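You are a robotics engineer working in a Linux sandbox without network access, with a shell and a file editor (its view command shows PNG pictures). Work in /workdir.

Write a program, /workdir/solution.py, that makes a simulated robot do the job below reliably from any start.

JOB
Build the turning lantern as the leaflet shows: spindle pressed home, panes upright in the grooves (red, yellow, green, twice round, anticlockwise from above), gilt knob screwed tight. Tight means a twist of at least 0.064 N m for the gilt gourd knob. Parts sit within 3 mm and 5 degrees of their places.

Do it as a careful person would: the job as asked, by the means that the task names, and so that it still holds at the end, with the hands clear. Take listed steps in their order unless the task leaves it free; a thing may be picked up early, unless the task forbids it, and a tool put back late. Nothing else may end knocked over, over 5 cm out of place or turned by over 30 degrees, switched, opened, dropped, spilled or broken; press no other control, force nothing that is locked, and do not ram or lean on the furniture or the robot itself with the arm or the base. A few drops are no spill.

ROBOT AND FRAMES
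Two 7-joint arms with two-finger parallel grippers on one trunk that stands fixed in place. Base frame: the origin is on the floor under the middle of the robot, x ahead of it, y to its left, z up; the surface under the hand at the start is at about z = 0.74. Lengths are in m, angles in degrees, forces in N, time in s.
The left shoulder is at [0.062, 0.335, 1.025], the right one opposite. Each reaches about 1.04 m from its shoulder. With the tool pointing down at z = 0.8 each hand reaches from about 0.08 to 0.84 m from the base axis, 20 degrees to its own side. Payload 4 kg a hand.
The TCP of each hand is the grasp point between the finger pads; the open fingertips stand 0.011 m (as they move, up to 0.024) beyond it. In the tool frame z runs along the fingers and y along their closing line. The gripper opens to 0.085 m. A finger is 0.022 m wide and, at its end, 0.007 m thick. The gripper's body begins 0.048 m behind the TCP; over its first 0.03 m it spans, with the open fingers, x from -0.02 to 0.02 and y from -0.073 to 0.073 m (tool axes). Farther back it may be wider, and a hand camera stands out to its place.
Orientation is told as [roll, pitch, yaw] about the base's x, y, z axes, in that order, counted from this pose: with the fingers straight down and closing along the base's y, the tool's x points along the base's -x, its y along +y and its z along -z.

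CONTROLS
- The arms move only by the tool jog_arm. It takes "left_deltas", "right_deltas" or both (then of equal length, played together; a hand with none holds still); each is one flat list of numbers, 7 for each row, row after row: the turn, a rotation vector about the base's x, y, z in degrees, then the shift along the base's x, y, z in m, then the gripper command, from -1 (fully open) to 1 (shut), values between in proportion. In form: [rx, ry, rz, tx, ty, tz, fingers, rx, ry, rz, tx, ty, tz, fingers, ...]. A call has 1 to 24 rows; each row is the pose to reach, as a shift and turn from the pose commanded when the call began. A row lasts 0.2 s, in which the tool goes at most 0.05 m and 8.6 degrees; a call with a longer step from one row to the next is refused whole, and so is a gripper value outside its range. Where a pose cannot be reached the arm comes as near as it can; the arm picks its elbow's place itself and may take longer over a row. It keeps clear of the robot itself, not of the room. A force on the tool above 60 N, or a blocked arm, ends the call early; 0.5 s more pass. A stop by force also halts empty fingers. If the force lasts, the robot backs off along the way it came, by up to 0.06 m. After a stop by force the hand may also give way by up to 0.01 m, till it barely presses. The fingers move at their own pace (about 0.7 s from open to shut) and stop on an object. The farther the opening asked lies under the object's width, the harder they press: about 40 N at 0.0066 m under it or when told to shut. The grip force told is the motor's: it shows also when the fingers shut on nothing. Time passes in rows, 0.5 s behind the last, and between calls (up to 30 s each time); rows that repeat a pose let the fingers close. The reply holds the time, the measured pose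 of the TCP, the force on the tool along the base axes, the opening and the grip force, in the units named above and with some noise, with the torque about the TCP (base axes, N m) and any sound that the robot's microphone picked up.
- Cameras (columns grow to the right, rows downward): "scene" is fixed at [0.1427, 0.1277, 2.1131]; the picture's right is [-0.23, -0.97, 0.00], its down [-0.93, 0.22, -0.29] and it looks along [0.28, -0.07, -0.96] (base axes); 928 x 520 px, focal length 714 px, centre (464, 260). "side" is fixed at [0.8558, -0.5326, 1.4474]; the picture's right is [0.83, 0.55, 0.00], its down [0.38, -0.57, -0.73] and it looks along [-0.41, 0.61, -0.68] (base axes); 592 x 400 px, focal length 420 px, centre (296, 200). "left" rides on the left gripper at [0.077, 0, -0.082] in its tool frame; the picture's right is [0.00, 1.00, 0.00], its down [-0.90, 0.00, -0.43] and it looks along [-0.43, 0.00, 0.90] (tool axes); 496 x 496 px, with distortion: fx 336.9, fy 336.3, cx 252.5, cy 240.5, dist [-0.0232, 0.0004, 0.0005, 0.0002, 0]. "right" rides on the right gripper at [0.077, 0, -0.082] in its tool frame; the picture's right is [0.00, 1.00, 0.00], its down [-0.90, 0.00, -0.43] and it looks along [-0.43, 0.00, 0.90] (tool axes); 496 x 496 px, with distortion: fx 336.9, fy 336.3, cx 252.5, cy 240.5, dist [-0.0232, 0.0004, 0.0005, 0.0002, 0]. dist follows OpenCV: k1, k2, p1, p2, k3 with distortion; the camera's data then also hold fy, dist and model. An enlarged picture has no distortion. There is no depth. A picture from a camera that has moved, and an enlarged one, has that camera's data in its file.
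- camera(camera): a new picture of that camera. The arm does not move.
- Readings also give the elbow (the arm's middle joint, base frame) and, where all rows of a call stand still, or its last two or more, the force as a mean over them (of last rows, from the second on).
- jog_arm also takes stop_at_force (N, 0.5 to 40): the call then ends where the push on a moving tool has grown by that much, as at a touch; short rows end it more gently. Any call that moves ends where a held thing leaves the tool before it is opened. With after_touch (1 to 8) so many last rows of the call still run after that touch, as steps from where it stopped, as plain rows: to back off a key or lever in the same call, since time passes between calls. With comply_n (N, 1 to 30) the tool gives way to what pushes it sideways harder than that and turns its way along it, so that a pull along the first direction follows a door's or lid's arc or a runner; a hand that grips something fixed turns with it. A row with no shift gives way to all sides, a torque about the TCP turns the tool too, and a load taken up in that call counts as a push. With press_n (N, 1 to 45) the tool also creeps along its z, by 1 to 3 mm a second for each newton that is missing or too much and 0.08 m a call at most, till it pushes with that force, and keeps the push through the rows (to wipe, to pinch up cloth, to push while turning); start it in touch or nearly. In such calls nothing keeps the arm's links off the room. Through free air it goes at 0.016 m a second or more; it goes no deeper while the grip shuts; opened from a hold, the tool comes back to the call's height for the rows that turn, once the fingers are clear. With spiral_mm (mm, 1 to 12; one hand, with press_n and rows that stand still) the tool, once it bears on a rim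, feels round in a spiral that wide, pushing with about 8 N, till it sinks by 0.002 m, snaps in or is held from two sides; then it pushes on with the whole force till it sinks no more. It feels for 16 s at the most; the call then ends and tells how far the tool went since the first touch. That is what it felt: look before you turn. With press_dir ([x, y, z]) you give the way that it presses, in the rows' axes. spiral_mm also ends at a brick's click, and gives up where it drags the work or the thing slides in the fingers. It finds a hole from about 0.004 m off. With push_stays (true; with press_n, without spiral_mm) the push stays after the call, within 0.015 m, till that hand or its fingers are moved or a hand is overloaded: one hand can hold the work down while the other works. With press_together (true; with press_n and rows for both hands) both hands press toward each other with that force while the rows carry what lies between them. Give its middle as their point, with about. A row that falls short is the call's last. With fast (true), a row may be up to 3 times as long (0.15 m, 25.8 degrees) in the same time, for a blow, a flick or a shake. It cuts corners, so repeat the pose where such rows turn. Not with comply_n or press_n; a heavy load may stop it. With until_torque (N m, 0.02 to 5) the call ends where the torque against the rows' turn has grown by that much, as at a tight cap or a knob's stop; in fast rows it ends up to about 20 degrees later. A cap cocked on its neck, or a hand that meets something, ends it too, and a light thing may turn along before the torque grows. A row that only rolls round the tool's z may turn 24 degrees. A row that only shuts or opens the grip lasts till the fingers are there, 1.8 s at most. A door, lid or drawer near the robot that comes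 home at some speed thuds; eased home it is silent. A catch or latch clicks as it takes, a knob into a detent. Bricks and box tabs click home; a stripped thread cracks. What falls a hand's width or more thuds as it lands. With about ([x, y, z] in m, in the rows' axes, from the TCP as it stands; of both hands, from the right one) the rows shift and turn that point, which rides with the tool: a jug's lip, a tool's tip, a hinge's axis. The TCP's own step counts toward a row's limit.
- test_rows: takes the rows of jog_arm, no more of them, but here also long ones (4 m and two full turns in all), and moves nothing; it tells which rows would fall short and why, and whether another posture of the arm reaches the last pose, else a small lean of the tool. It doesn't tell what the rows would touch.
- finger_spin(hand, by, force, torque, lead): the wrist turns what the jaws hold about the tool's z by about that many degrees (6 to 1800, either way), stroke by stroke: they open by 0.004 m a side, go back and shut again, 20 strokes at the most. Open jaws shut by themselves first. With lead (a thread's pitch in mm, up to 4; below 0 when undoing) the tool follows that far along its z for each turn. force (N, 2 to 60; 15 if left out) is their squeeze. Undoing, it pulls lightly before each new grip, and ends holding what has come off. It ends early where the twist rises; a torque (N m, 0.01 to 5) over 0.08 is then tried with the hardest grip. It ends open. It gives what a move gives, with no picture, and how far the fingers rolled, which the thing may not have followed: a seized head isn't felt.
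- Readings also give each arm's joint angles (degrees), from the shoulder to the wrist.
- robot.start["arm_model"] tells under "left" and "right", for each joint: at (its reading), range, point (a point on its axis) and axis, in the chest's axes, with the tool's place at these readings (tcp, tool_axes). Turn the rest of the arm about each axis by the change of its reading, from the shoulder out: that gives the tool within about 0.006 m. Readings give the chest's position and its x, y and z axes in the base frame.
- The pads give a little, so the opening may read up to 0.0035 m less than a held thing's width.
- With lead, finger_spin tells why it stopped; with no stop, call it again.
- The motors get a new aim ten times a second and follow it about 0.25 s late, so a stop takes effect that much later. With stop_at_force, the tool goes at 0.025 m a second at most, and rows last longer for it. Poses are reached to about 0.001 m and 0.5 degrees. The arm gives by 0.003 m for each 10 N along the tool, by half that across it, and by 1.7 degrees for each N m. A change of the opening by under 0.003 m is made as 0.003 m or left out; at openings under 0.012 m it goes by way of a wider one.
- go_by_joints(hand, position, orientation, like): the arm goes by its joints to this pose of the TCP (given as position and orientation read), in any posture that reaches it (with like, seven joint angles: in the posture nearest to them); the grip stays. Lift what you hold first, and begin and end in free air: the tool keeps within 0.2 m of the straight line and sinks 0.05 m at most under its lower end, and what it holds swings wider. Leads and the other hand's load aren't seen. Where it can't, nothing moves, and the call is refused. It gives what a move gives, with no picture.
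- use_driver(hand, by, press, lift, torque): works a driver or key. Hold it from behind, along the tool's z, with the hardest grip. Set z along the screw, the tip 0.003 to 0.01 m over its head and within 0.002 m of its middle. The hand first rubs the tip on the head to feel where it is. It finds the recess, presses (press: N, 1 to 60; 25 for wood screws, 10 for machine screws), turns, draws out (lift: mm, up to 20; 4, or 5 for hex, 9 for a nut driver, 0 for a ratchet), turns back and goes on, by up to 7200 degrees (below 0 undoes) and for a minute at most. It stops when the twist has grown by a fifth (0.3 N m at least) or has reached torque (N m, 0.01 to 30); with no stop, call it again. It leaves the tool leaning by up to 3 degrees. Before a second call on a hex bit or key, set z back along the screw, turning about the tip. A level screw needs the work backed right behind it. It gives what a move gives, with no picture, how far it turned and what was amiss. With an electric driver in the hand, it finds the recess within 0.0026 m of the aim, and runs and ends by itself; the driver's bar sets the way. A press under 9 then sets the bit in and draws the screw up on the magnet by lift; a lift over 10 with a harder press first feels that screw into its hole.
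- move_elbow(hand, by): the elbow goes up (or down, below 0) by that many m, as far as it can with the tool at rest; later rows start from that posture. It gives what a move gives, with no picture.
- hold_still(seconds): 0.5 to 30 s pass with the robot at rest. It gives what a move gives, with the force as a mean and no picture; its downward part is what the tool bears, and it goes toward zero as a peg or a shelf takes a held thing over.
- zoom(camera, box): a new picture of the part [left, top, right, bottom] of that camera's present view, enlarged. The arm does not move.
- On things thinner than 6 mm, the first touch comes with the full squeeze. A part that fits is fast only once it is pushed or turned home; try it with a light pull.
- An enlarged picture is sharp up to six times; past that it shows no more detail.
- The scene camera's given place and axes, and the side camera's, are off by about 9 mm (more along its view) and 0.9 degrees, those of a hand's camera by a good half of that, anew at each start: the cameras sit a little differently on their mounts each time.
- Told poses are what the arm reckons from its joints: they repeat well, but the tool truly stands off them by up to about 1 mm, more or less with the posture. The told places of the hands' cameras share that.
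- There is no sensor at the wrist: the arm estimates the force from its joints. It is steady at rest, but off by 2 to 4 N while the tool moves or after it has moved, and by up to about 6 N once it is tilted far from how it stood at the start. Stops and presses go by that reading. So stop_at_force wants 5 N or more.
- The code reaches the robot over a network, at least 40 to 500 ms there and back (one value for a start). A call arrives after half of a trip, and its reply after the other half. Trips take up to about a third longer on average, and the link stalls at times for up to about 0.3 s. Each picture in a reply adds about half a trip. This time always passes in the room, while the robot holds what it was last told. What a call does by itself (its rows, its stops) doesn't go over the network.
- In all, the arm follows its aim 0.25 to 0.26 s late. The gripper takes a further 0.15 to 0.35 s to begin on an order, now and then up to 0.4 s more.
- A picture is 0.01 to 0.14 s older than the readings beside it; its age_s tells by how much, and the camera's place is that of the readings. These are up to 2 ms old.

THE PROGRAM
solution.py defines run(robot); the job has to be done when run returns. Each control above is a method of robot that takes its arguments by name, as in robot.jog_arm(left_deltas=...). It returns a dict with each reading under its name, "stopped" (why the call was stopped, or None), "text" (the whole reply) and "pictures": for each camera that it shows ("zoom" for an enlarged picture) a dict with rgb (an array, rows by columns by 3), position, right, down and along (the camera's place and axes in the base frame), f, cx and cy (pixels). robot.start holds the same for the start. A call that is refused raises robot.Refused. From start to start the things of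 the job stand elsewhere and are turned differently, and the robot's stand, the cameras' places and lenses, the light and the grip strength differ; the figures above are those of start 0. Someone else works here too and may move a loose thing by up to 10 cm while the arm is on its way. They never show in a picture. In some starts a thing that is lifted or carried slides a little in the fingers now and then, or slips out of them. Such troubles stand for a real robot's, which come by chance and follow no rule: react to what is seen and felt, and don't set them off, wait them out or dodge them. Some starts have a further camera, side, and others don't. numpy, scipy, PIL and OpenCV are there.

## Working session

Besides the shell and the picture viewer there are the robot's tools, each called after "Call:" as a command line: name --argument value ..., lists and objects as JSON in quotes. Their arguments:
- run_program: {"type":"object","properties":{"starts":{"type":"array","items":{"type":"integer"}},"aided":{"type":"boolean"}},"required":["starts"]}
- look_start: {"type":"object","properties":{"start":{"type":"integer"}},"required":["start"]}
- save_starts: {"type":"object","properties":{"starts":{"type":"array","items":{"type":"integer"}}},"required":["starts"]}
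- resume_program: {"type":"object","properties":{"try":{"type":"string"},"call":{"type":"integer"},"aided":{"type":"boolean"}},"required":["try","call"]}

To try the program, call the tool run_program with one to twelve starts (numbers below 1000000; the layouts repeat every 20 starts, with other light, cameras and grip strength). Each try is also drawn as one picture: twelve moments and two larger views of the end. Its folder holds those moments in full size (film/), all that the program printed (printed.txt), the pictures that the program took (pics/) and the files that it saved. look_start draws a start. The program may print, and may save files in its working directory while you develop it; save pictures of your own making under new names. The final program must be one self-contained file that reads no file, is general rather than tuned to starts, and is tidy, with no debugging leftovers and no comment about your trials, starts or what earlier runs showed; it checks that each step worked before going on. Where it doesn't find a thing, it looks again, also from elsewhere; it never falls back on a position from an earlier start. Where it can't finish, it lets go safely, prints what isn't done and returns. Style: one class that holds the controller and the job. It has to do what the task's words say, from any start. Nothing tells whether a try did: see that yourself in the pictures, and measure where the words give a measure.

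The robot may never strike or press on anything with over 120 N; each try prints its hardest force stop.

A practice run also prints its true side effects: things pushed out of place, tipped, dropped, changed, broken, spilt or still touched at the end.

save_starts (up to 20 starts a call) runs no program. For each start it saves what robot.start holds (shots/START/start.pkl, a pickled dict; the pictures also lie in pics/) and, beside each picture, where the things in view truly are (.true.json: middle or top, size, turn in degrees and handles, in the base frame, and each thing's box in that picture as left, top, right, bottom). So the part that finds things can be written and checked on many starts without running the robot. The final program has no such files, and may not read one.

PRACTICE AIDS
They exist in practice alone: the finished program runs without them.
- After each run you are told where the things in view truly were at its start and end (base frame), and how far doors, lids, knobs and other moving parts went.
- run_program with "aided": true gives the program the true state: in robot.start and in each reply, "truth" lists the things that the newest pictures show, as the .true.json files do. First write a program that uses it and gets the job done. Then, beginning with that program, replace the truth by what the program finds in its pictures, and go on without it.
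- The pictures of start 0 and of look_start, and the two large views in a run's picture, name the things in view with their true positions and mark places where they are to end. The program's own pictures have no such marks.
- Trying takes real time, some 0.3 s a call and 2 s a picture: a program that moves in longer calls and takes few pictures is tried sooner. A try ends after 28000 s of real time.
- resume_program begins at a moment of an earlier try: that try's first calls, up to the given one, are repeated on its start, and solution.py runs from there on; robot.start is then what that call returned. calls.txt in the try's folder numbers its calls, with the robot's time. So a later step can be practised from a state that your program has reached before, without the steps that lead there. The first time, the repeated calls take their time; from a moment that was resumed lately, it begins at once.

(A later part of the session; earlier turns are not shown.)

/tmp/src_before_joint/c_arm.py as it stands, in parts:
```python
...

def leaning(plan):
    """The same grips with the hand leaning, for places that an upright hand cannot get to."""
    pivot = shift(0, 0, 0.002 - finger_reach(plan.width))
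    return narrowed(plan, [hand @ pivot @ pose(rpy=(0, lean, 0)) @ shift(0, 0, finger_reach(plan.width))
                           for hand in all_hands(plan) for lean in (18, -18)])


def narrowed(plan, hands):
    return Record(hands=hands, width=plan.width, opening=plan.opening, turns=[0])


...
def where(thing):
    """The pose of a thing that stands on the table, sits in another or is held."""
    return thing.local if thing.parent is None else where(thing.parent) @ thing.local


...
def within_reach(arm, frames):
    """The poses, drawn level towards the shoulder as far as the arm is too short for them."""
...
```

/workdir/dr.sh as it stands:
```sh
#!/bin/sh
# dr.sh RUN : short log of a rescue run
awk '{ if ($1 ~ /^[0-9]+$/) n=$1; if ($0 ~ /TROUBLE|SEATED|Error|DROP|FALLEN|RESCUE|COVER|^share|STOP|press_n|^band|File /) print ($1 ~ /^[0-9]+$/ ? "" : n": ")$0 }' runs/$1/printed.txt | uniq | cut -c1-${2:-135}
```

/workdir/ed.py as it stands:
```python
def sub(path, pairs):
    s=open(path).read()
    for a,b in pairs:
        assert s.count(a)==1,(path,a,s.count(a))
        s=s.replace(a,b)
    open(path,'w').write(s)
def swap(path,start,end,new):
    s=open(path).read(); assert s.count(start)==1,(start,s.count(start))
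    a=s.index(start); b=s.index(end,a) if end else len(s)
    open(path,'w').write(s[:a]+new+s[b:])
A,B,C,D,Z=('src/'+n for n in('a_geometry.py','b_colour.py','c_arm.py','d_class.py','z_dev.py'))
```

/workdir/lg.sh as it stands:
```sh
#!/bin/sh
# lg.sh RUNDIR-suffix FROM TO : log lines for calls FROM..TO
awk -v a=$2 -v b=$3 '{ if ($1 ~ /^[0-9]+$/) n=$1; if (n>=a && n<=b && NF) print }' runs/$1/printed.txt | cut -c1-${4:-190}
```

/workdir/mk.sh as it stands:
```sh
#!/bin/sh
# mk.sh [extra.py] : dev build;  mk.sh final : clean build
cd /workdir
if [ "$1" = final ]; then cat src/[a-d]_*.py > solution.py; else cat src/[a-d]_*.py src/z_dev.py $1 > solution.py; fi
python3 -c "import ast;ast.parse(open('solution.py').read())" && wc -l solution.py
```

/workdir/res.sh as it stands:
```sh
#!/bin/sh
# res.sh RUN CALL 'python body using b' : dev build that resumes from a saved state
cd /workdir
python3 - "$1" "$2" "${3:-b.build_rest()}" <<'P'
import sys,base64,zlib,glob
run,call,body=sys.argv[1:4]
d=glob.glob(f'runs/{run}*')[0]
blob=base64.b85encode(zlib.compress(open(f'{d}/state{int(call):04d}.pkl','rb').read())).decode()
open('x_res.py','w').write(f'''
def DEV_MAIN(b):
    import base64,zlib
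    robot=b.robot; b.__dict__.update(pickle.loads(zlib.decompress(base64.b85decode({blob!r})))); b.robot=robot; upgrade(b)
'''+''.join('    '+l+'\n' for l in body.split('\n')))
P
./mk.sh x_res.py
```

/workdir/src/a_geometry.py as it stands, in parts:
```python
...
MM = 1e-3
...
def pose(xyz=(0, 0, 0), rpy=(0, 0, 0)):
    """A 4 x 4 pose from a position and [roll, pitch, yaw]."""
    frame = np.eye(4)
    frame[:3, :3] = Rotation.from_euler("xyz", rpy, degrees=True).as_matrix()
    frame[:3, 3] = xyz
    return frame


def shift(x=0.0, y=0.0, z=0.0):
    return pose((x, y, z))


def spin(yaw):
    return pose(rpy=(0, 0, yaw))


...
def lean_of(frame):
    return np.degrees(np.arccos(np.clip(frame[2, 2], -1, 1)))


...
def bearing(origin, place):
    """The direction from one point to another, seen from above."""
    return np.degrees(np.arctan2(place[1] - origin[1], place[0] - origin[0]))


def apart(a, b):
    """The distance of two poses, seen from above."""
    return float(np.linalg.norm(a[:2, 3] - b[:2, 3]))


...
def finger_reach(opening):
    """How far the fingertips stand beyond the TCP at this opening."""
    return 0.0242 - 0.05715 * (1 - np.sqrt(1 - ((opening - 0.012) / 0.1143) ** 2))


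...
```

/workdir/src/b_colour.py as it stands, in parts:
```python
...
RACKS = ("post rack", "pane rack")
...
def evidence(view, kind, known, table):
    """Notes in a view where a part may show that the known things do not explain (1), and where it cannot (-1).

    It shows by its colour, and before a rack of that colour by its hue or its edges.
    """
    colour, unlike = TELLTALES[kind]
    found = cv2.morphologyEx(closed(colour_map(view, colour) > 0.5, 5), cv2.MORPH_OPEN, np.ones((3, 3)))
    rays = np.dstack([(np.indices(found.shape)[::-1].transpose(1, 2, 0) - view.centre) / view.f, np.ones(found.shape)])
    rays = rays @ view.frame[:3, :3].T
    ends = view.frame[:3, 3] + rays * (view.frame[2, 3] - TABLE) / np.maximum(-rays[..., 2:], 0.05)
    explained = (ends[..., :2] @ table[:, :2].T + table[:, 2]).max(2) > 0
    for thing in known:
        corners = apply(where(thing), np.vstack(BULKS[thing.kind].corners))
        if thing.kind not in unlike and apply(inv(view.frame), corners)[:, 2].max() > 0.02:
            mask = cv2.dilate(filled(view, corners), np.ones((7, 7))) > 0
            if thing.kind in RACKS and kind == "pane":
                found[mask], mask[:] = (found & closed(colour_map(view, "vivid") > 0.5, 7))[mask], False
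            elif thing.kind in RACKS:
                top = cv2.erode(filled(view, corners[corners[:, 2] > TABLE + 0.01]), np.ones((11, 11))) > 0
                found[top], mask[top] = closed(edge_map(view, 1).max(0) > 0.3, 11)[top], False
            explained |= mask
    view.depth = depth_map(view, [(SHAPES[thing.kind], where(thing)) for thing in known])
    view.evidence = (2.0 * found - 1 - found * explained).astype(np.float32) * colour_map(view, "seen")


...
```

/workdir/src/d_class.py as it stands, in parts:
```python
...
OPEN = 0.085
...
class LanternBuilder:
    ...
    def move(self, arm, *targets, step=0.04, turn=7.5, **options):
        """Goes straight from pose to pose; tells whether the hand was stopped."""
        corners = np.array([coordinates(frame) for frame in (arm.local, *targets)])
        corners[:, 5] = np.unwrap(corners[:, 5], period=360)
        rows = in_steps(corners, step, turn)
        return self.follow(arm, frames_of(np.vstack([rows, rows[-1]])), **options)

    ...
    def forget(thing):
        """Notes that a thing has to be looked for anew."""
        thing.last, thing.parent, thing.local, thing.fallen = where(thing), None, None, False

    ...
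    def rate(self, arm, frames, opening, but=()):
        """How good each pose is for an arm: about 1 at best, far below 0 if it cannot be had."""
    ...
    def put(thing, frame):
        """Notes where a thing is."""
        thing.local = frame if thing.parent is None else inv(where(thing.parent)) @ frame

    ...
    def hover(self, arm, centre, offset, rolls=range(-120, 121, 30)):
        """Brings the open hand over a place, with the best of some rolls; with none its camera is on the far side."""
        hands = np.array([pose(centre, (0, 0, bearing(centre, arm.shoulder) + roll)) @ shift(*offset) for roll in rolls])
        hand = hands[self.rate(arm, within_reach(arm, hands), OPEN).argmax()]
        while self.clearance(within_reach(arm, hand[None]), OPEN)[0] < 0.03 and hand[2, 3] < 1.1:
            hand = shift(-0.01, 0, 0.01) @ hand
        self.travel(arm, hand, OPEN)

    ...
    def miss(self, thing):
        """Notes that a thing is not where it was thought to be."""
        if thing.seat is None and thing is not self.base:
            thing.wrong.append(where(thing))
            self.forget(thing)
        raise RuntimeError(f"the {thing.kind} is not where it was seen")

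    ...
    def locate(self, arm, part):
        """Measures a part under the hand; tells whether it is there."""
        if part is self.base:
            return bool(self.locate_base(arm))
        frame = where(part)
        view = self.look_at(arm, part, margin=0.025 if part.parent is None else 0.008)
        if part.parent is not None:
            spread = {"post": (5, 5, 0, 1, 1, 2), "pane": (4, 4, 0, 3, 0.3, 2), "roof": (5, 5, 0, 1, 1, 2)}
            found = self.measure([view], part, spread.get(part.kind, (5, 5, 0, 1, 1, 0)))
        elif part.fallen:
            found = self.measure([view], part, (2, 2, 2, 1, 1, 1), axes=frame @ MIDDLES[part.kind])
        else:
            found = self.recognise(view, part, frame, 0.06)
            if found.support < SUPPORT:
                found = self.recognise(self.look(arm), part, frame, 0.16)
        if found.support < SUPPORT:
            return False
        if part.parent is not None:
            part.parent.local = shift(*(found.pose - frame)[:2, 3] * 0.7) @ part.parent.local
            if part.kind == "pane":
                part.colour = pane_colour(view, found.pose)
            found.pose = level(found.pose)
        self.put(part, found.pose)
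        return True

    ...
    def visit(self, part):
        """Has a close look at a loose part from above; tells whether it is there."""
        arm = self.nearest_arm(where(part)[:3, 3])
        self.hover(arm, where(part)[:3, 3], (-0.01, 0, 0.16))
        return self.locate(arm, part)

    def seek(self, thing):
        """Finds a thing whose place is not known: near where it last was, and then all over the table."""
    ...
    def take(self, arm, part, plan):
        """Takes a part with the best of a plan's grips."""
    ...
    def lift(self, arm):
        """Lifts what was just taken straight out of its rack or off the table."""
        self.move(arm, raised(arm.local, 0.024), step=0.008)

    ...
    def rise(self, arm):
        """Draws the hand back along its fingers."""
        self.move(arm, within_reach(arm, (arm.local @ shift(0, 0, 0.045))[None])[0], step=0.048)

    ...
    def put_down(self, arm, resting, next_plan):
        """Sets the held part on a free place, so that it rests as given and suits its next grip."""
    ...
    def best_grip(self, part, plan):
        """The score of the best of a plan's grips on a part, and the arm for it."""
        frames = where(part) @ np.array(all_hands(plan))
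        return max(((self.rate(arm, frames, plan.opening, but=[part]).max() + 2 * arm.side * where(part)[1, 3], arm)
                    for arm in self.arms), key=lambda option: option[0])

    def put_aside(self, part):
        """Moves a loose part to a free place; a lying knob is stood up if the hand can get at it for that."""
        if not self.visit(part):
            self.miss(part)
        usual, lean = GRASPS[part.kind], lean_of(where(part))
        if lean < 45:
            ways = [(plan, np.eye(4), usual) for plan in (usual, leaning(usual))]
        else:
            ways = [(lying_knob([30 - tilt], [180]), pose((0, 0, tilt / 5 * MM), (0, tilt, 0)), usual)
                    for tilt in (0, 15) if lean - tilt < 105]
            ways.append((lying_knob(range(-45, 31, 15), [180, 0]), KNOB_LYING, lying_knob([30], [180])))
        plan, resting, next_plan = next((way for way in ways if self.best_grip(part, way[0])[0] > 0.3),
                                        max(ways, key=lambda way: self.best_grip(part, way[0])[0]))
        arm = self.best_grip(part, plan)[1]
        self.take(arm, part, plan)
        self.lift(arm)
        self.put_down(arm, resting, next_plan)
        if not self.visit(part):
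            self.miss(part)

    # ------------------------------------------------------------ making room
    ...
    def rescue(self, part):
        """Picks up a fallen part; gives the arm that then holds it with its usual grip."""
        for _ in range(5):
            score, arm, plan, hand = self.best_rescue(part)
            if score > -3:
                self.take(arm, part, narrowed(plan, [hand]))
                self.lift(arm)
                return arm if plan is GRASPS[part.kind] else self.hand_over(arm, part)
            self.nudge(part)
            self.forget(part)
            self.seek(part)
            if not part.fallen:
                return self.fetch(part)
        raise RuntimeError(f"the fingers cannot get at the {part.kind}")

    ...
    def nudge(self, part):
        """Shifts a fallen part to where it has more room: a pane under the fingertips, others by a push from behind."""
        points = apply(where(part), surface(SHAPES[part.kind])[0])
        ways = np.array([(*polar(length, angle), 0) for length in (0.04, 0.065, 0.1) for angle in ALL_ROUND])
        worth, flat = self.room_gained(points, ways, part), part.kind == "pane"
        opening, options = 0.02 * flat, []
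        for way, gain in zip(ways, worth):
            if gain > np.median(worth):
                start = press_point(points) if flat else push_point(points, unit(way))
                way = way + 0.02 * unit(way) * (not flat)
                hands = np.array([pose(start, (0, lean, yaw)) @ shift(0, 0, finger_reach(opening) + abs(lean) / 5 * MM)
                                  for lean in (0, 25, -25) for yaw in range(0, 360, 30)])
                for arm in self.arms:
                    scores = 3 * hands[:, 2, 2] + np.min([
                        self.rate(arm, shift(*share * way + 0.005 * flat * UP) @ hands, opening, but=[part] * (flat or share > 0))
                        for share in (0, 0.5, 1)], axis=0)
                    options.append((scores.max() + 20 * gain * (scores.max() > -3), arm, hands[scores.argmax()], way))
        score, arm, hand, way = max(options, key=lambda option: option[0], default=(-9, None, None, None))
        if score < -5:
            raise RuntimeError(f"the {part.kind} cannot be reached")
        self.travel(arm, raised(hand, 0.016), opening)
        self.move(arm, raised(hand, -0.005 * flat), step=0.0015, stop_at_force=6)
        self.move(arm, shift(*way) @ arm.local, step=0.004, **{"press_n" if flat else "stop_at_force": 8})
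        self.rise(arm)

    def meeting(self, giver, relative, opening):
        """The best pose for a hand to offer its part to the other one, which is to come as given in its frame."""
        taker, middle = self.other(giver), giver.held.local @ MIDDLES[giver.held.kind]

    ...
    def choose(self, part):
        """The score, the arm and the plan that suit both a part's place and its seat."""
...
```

View /workdir/v/c.jpg

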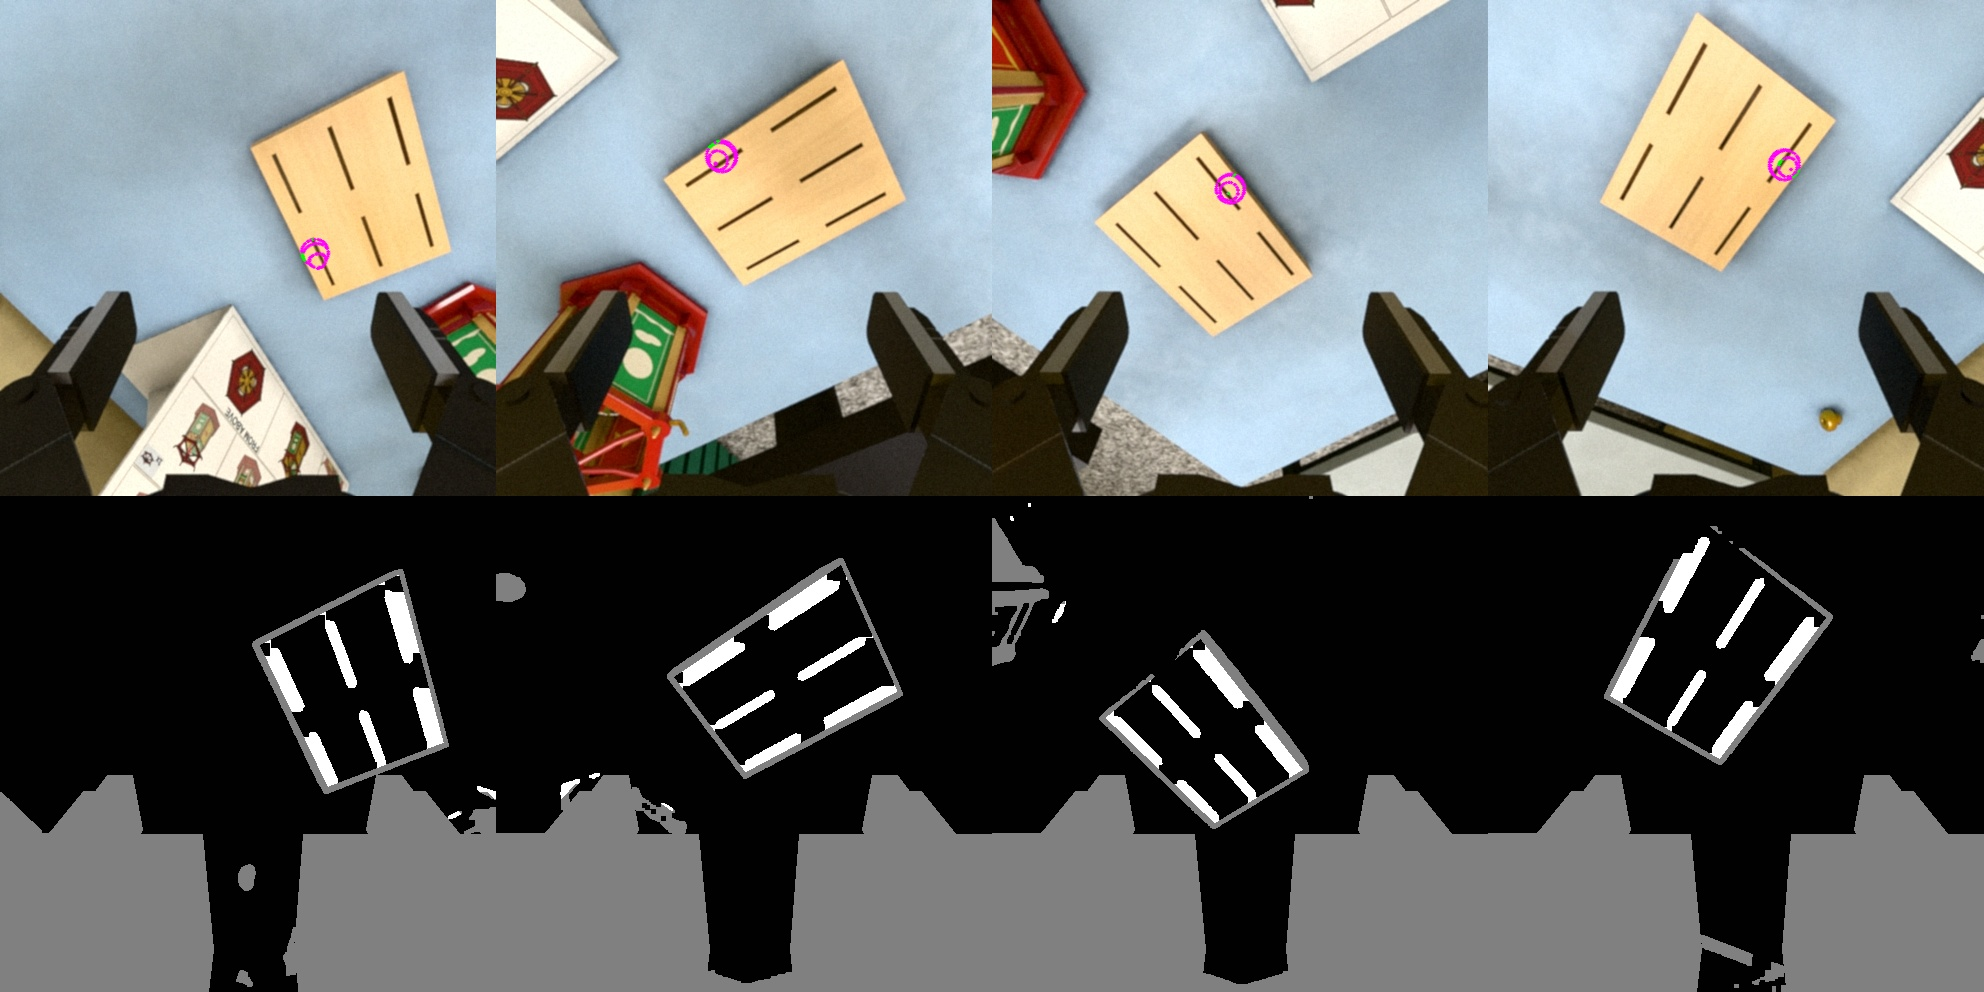

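```bash
cd /workdir && python3 - <<'P'
from ed import *
sub(B,[('''            if thing.kind in RACKS and kind == "pane":''','''            if thing.kind in RACKS and kind in ("pane", "knob"):''')])
swap(C,'def leaning(plan)','def narrowed','''def leaning(plan, lean):
    """The same grips with the hand leaning, for places that an upright hand cannot get to."""
    tip = finger_reach(plan.width)
    return narrowed(plan, [hand @ pose((0, 0, lean / 7.5 * MM - tip), (0, angle, 0)) @ shift(0, 0, tip)
                           for hand in all_hands(plan) for angle in (lean, -lean)])


''')
sub(D,[('''            ways = [(plan, np.eye(4), usual) for plan in (usual, leaning(usual))]
''','''            ways = [(plan, np.eye(4), usual) for plan in (usual, *(leaning(usual, angle) for angle in (18, 33, 48)))]
'''),
('''        arm = self.best_grip(part, plan)[1]
        self.take(arm, part, plan)
        self.lift(arm)
        self.put_down(arm, resting, next_plan)
        if not self.visit(part):
            self.miss(part)
''','''        score, arm = self.best_grip(part, plan)
        if score < -4:
            return self.nudge(part)
        self.take(arm, part, plan)
        self.lift(arm)
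        self.put_down(arm, resting, next_plan)
        if not self.visit(part):
            self.miss(part)
'''),
('''for lean in (0, 25, -25) for yaw in range(0, 360, 30)])''','''for lean in (0, 25, -25, 50) for yaw in range(0, 360, 30)])'''),
('''        self.move(arm, shift(*way) @ arm.local, step=0.004, **{"press_n" if flat else "stop_at_force": 8})
        self.rise(arm)
''','''        self.move(arm, shift(*way) @ arm.local, step=0.004, **{"press_n" if flat else "stop_at_force": 8})
        self.rise(arm)
        self.put(part, shift(*way) @ where(part))
        self.forget(part)
        self.seek(part)
'''),
('''            self.nudge(part)
            self.forget(part)
            self.seek(part)
''','''            self.nudge(part)
'''),
('''        if part.fallen:
            return self.rescue(part)
        if part.parent is None:
            if part is self.knob and not self.visit(part):
                self.miss(part)
            for _ in range(4):
                if lean_of(where(part)) > 45 or self.choose(part)[0] < -5:
                    self.put_aside(part)
''','''        if part is self.knob and not part.fallen and not self.visit(part):
            self.miss(part)
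        for _ in range(5):
            if part.parent is None and not part.fallen and (lean_of(where(part)) > 45 or self.choose(part)[0] < -5):
                self.put_aside(part)
        if part.fallen:
            return self.rescue(part)
''')])
P
ls runs/033_start43/state05*; ./res.sh 033_start43 524 "b.limit=700; b.build_rest()"
```

```text
runs/033_start43/state0502.pkl
runs/033_start43/state0514.pkl
runs/033_start43/state0524.pkl
runs/033_start43/state0529.pkl
runs/033_start43/state0534.pkl
runs/033_start43/state0539.pkl
runs/033_start43/state0544.pkl
2134 solution.py
```

Call:
resume_program --try "033_start43" --call 524

```text
start 43: the program ran to its end; ended at 1504 s after 110 calls; force stops 0; side effects: none; picture: runs/034_start43/film.png
truly, at the start (base frame, m): lantern base middle [0.62, -0.031, 0.758], turned -108.0 degrees; battery tea light middle [0.676, 0.161, 0.757], turned 159.0 degrees; battery tea light middle [0.461, 0.055, 0.757], turned -71.0 degrees; battery tea light middle [0.403, -0.296, 0.757], turned 113.0 degrees; paper carp wheel middle [0.4, -0.079, 0.768], turned 59.0 degrees; grooved lantern post middle [0.624, 0.37, 0.818], turned -102.0 degrees; grooved lantern post middle [0.612, 0.316, 0.818], turned -102.0 degrees; grooved lantern post middle [0.601, 0.263, 0.818], turned -102.0 degrees; grooved lantern post middle [0.682, 0.357, 0.818], turned -102.0 degrees; grooved lantern post middle [0.671, 0.304, 0.818], turned -102.0 degrees; grooved lantern post middle [0.659, 0.25, 0.818], turned -102.0 degrees; red lantern pane middle [0.552, -0.235, 0.798], turned -93.0 degrees; yellow lantern pane middle [0.548, -0.331, 0.798], turned -93.0 degrees; green lantern pane middle [0.607, -0.237, 0.798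], turned -93.0 degrees; red lantern pane middle [0.603, -0.333, 0.798], turned -93.0 degrees; yellow lantern pane middle [0.662, -0.24, 0.798], turned -93.0 degrees
truly, at the end (base frame, m): lantern base middle [0.552, -0.025, 0.758], turned -108.0 degrees; battery tea light middle [0.53, -0.045, 0.772], turned 93.0 degrees; battery tea light middle [0.546, 0.004, 0.772], turned -132.0 degrees; battery tea light middle [0.581, -0.035, 0.772], turned -163.0 degrees; paper carp wheel middle [0.552, -0.025, 0.829], turned 73.0 degrees; grooved lantern post middle [0.503, 0.03, 0.828], turned 131.0 degrees; grooved lantern post middle [0.529, -0.094, 0.828], turned -109.0 degrees; grooved lantern post middle [0.48, -0.04, 0.828], turned -169.0 degrees; grooved lantern post middle [0.575, 0.044, 0.828], turned 71.0 degrees; grooved lantern post middle [0.623, -0.011, 0.828], turned 11.0 degrees; grooved lantern post middle [0.6, -0.08, 0.828], turned -48.0 degrees; red lantern pane middle [0.613, -0.046, 0.83], turned -109.0 degrees; yellow lantern pane middle [0.503, -0.068, 0.83], turned -49.0 degrees; green lantern pane middle [0.565, -0.089, 0.83], turned 11.0 degrees; red lantern pane middle [0.49, -0.004, 0.83], turned 71.0 degrees; yellow lantern pane middle [0.6, 0.018, 0.83], turned -49.0 degrees
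```

```bash
cd /workdir && ./dr.sh 034_start43 150 | grep -v "COVER\|band\|File\|SEATED p" | head -30; ./lg.sh 034_start43 524 545 170 | head -50
```

```text
 530 1097.8 TROUBLE the knob cannot be reached @ take < put_aside < fetch < install < install
 534 1104.6 TROUBLE the knob is not where it was seen @ miss < fetch < install < install
545: share 0.38
 547 1129.2 FALLEN True knob None [943.1 -523.9 748.8|175.6 -52.9 17.2]
 547 1129.2 RESCUE 1.73 right w27.8  [4.8 -1.3 -9.5|180.0 15.0 165.0] lean 39
 549 1138.8 TROUBLE the knob is not where it was seen @ miss < look_again < take < rescue < fetch < install < install
561: share 0.48
 563 1164.9 FALLEN True knob None [944.2 -524.4 748.2|-130.2 -39.5 -51.3]
 563 1164.9 RESCUE 1.74 right w27.8  [4.8 -8.3 -7.6|180.0 30.0 120.0] lean 32
 565 1173.8 TROUBLE the knob is not where it was seen @ miss < look_again < take < rescue < fetch < install < install
577: share 0.50
 579 1201.0 FALLEN True knob None [943.7 -523.1 749.9|-120.0 -24.9 -59.9]
 579 1201.0 RESCUE 1.72 right w27.8  [2.5 -9.2 -7.6|180.0 30.0 105.0] lean 34
 603 1270.0   jog l 19 {'stop_at_force': 6} [551.1 -26.0 964.3|0.7 0.0 -93.9] w27.6 g32 F [-0.3, 0.1, 0.2] j3 3 j7 -120 STOP  row 17 (left hand): the 
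 629 1492.8   fin l 0 {'by': 360, 'force': 15, 'torque': 0.12, 'lead': 1.0} [551.1 -27.1 957.7|-0.1 0.0 72.8] w41.5 g0 F [-1.1, 1.1, -1.6] j3 -19 j7 6
 524 1088.3 INSTALL knob
 525 1090.4   jog r 7  [749.5 -492.2 899.3|-0.1 -0.2 107.9] w85.2 g0 F [-1.2, 1.1, -0.4] j3 28 j7 -55 
 526 1090.4   fit#210 knob [938.3 -524.9 740.0|0.0 0.0 0.0] step [0.1, 0.7, 0.0, 0.0, 0.0, 0.0] sup 0.51 n159 t0.3
 526 1090.4   fit#211 knob [931.3 -524.3 740.0|0.0 0.0 0.0] step [6.2, 5.2, 0.0, 0.0, 0.0, 0.0] sup 0.27 n286 t0.2
 527 1093.8   jog r 7  [749.9 -491.0 899.4|0.3 0.1 107.4] w85.2 g0 F [-1.1, 1.0, 1.2] j3 29 j7 -57 
 528 1093.8   fit#212 knob [937.9 -525.9 740.0|0.0 0.0 0.0] step [-0.4, -1.0, 0.0, 0.0, 0.0, 0.0] sup 0.57 n132 t0.2
 528 1093.8   fit#213 knob [929.7 -523.7 740.0|0.0 0.0 0.0] step [5.9, 5.2, 0.0, 0.0, 0.0, 0.0] sup 0.22 n284 t0.2
 529 1097.8   jog r 11  [905.0 -516.9 799.5|-0.3 32.8 165.0] w44.4 g0 F [-0.8, -0.7, 0.0] [-6, 72, 23, 37, -28, 41, 8] 
 530 1097.8   fit#214 knob [925.0 -528.0 754.5|-17.6 90.0 0.0] step [1.7, -1.1, 0.0, 0.0, 0.0, 5.6] sup 0.28 n500 t0.4
 530 1097.8   fit#215 knob [925.4 -527.5 758.3|180.0 66.3 -164.2] step [1.2, -1.0, 0.0, 0.0, 0.0, 3.8] sup 0.54 n500 t0.2
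 530 1097.8   fit#216 knob [933.8 -525.6 740.0|0.0 0.0 0.0] step [-4.1, 0.3, 0.0, 0.0, 0.0, 0.0] sup 0.19 n455 t0.2
 530 1097.8   fit#217 knob [933.8 -525.7 740.0|0.0 0.0 0.0] step [-0.1, -0.3, 0.0, 0.0, 0.0, 0.0] sup 0.21 n464 t0.2
 530 1097.8 TROUBLE the knob cannot be reached @ take < put_aside < fetch < install < install
 531 1101.4   jog r 2  [882.4 -511.4 837.4|-0.3 32.8 165.0] w44.4 g0 F [0.6, 0.6, 1.8] [-5, 65, 22, 46, -27, 39, 10] 
 531 1101.4 INSTALL knob
 532 1104.6   jog r 7  [745.2 -486.6 918.7|-0.1 0.1 167.6] w84.8 g0 F [-0.6, 2.3, 1.4] j3 18 j7 2 
 533 1104.6   fit#218 knob [925.4 -527.5 758.3|180.0 66.3 -164.2] step [0.0, 0.0, 0.0, 0.0, 0.0, 0.0] sup 0.00 n0 t0.0
 534 1104.6   fit#219 knob [925.4 -527.5 758.3|180.0 66.3 -164.2] step [0.0, 0.0, 0.0, 0.0, 0.0, 0.0] sup 0.00 n0 t0.0
 534 1104.6 TROUBLE the knob is not where it was seen @ miss < fetch < install < install
 535 1108.3   jog r 2  [732.0 -484.0 964.0|-0.1 0.1 167.6] w84.8 g0 F [-1.5, 0.2, -0.4] j3 17 j7 2 
 535 1108.3 INSTALL knob
 536 1110.4   jog r 7  [749.7 -487.8 899.9|-0.1 0.1 167.6] w84.8 g0 F [0.5, 1.1, 0.9] j3 17 j7 2 
 537 1110.4   fit#220 knob [925.4 -527.5 740.0|0.0 0.0 0.0] step [0.0, 0.0, 0.0, 0.0, 0.0, 0.0] sup 0.00 n0 t0.0
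 538 1110.4   fit#221 knob [925.4 -527.5 740.0|0.0 0.0 0.0] step [0.0, 0.0, 0.0, 0.0, 0.0, 0.0] sup 0.00 n0 t0.0
 539 1117.4   jog r 19  [712.8 -515.6 990.1|0.2 -0.1 47.3] w84.8 g0 F [-1.5, 2.3, 1.4] j3 22 j7 -114 
 541 1121.2   jog r 13  [715.6 -506.7 989.7|0.0 0.1 122.4] w84.8 g0 F [-1.5, 1.0, 0.2] j3 17 j7 -40 
 543 1125.4   jog r 15  [726.9 -453.9 989.9|0.2 0.1 -147.3] w84.8 g0 F [-0.6, 0.9, 0.9] j3 10 j7 44 
 545 1129.2   jog r 13  [728.3 -444.6 989.4|-0.1 -0.1 -72.1] w84.8 g0 F [-1.3, 1.5, 1.8] j3 5 j7 118 
share 0.38
```

```bash
cd /workdir && python3 - <<'P'
from ed import *
sub(D,[('''        """Brings the open hand over a place, with the best of some rolls; with none its camera is on the far side."""
        hands = np.array([pose(centre, (0, 0, bearing(centre, arm.shoulder) + roll)) @ shift(*offset) for roll in rolls])
        hand = hands[self.rate(arm, within_reach(arm, hands), OPEN).argmax()]
''','''        """Brings the open hand over a place, leaning if that is far off, with the best of some rolls.

        With no roll the hand's camera is on the far side.
        """
        for lean in (0, 15, 30, 45):
            upright = pose(centre, (0, lean, bearing(centre, arm.shoulder)))
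            hands = np.array([upright @ spin(roll) @ shift(*offset) for roll in rolls])
            hand = hands[self.rate(arm, within_reach(arm, hands), OPEN).argmax()]
            if apart(hand, within_reach(arm, hand[None])[0]) < 0.08:
                break
''')])
P
./mk.sh
```

```text
2136 solution.py
```

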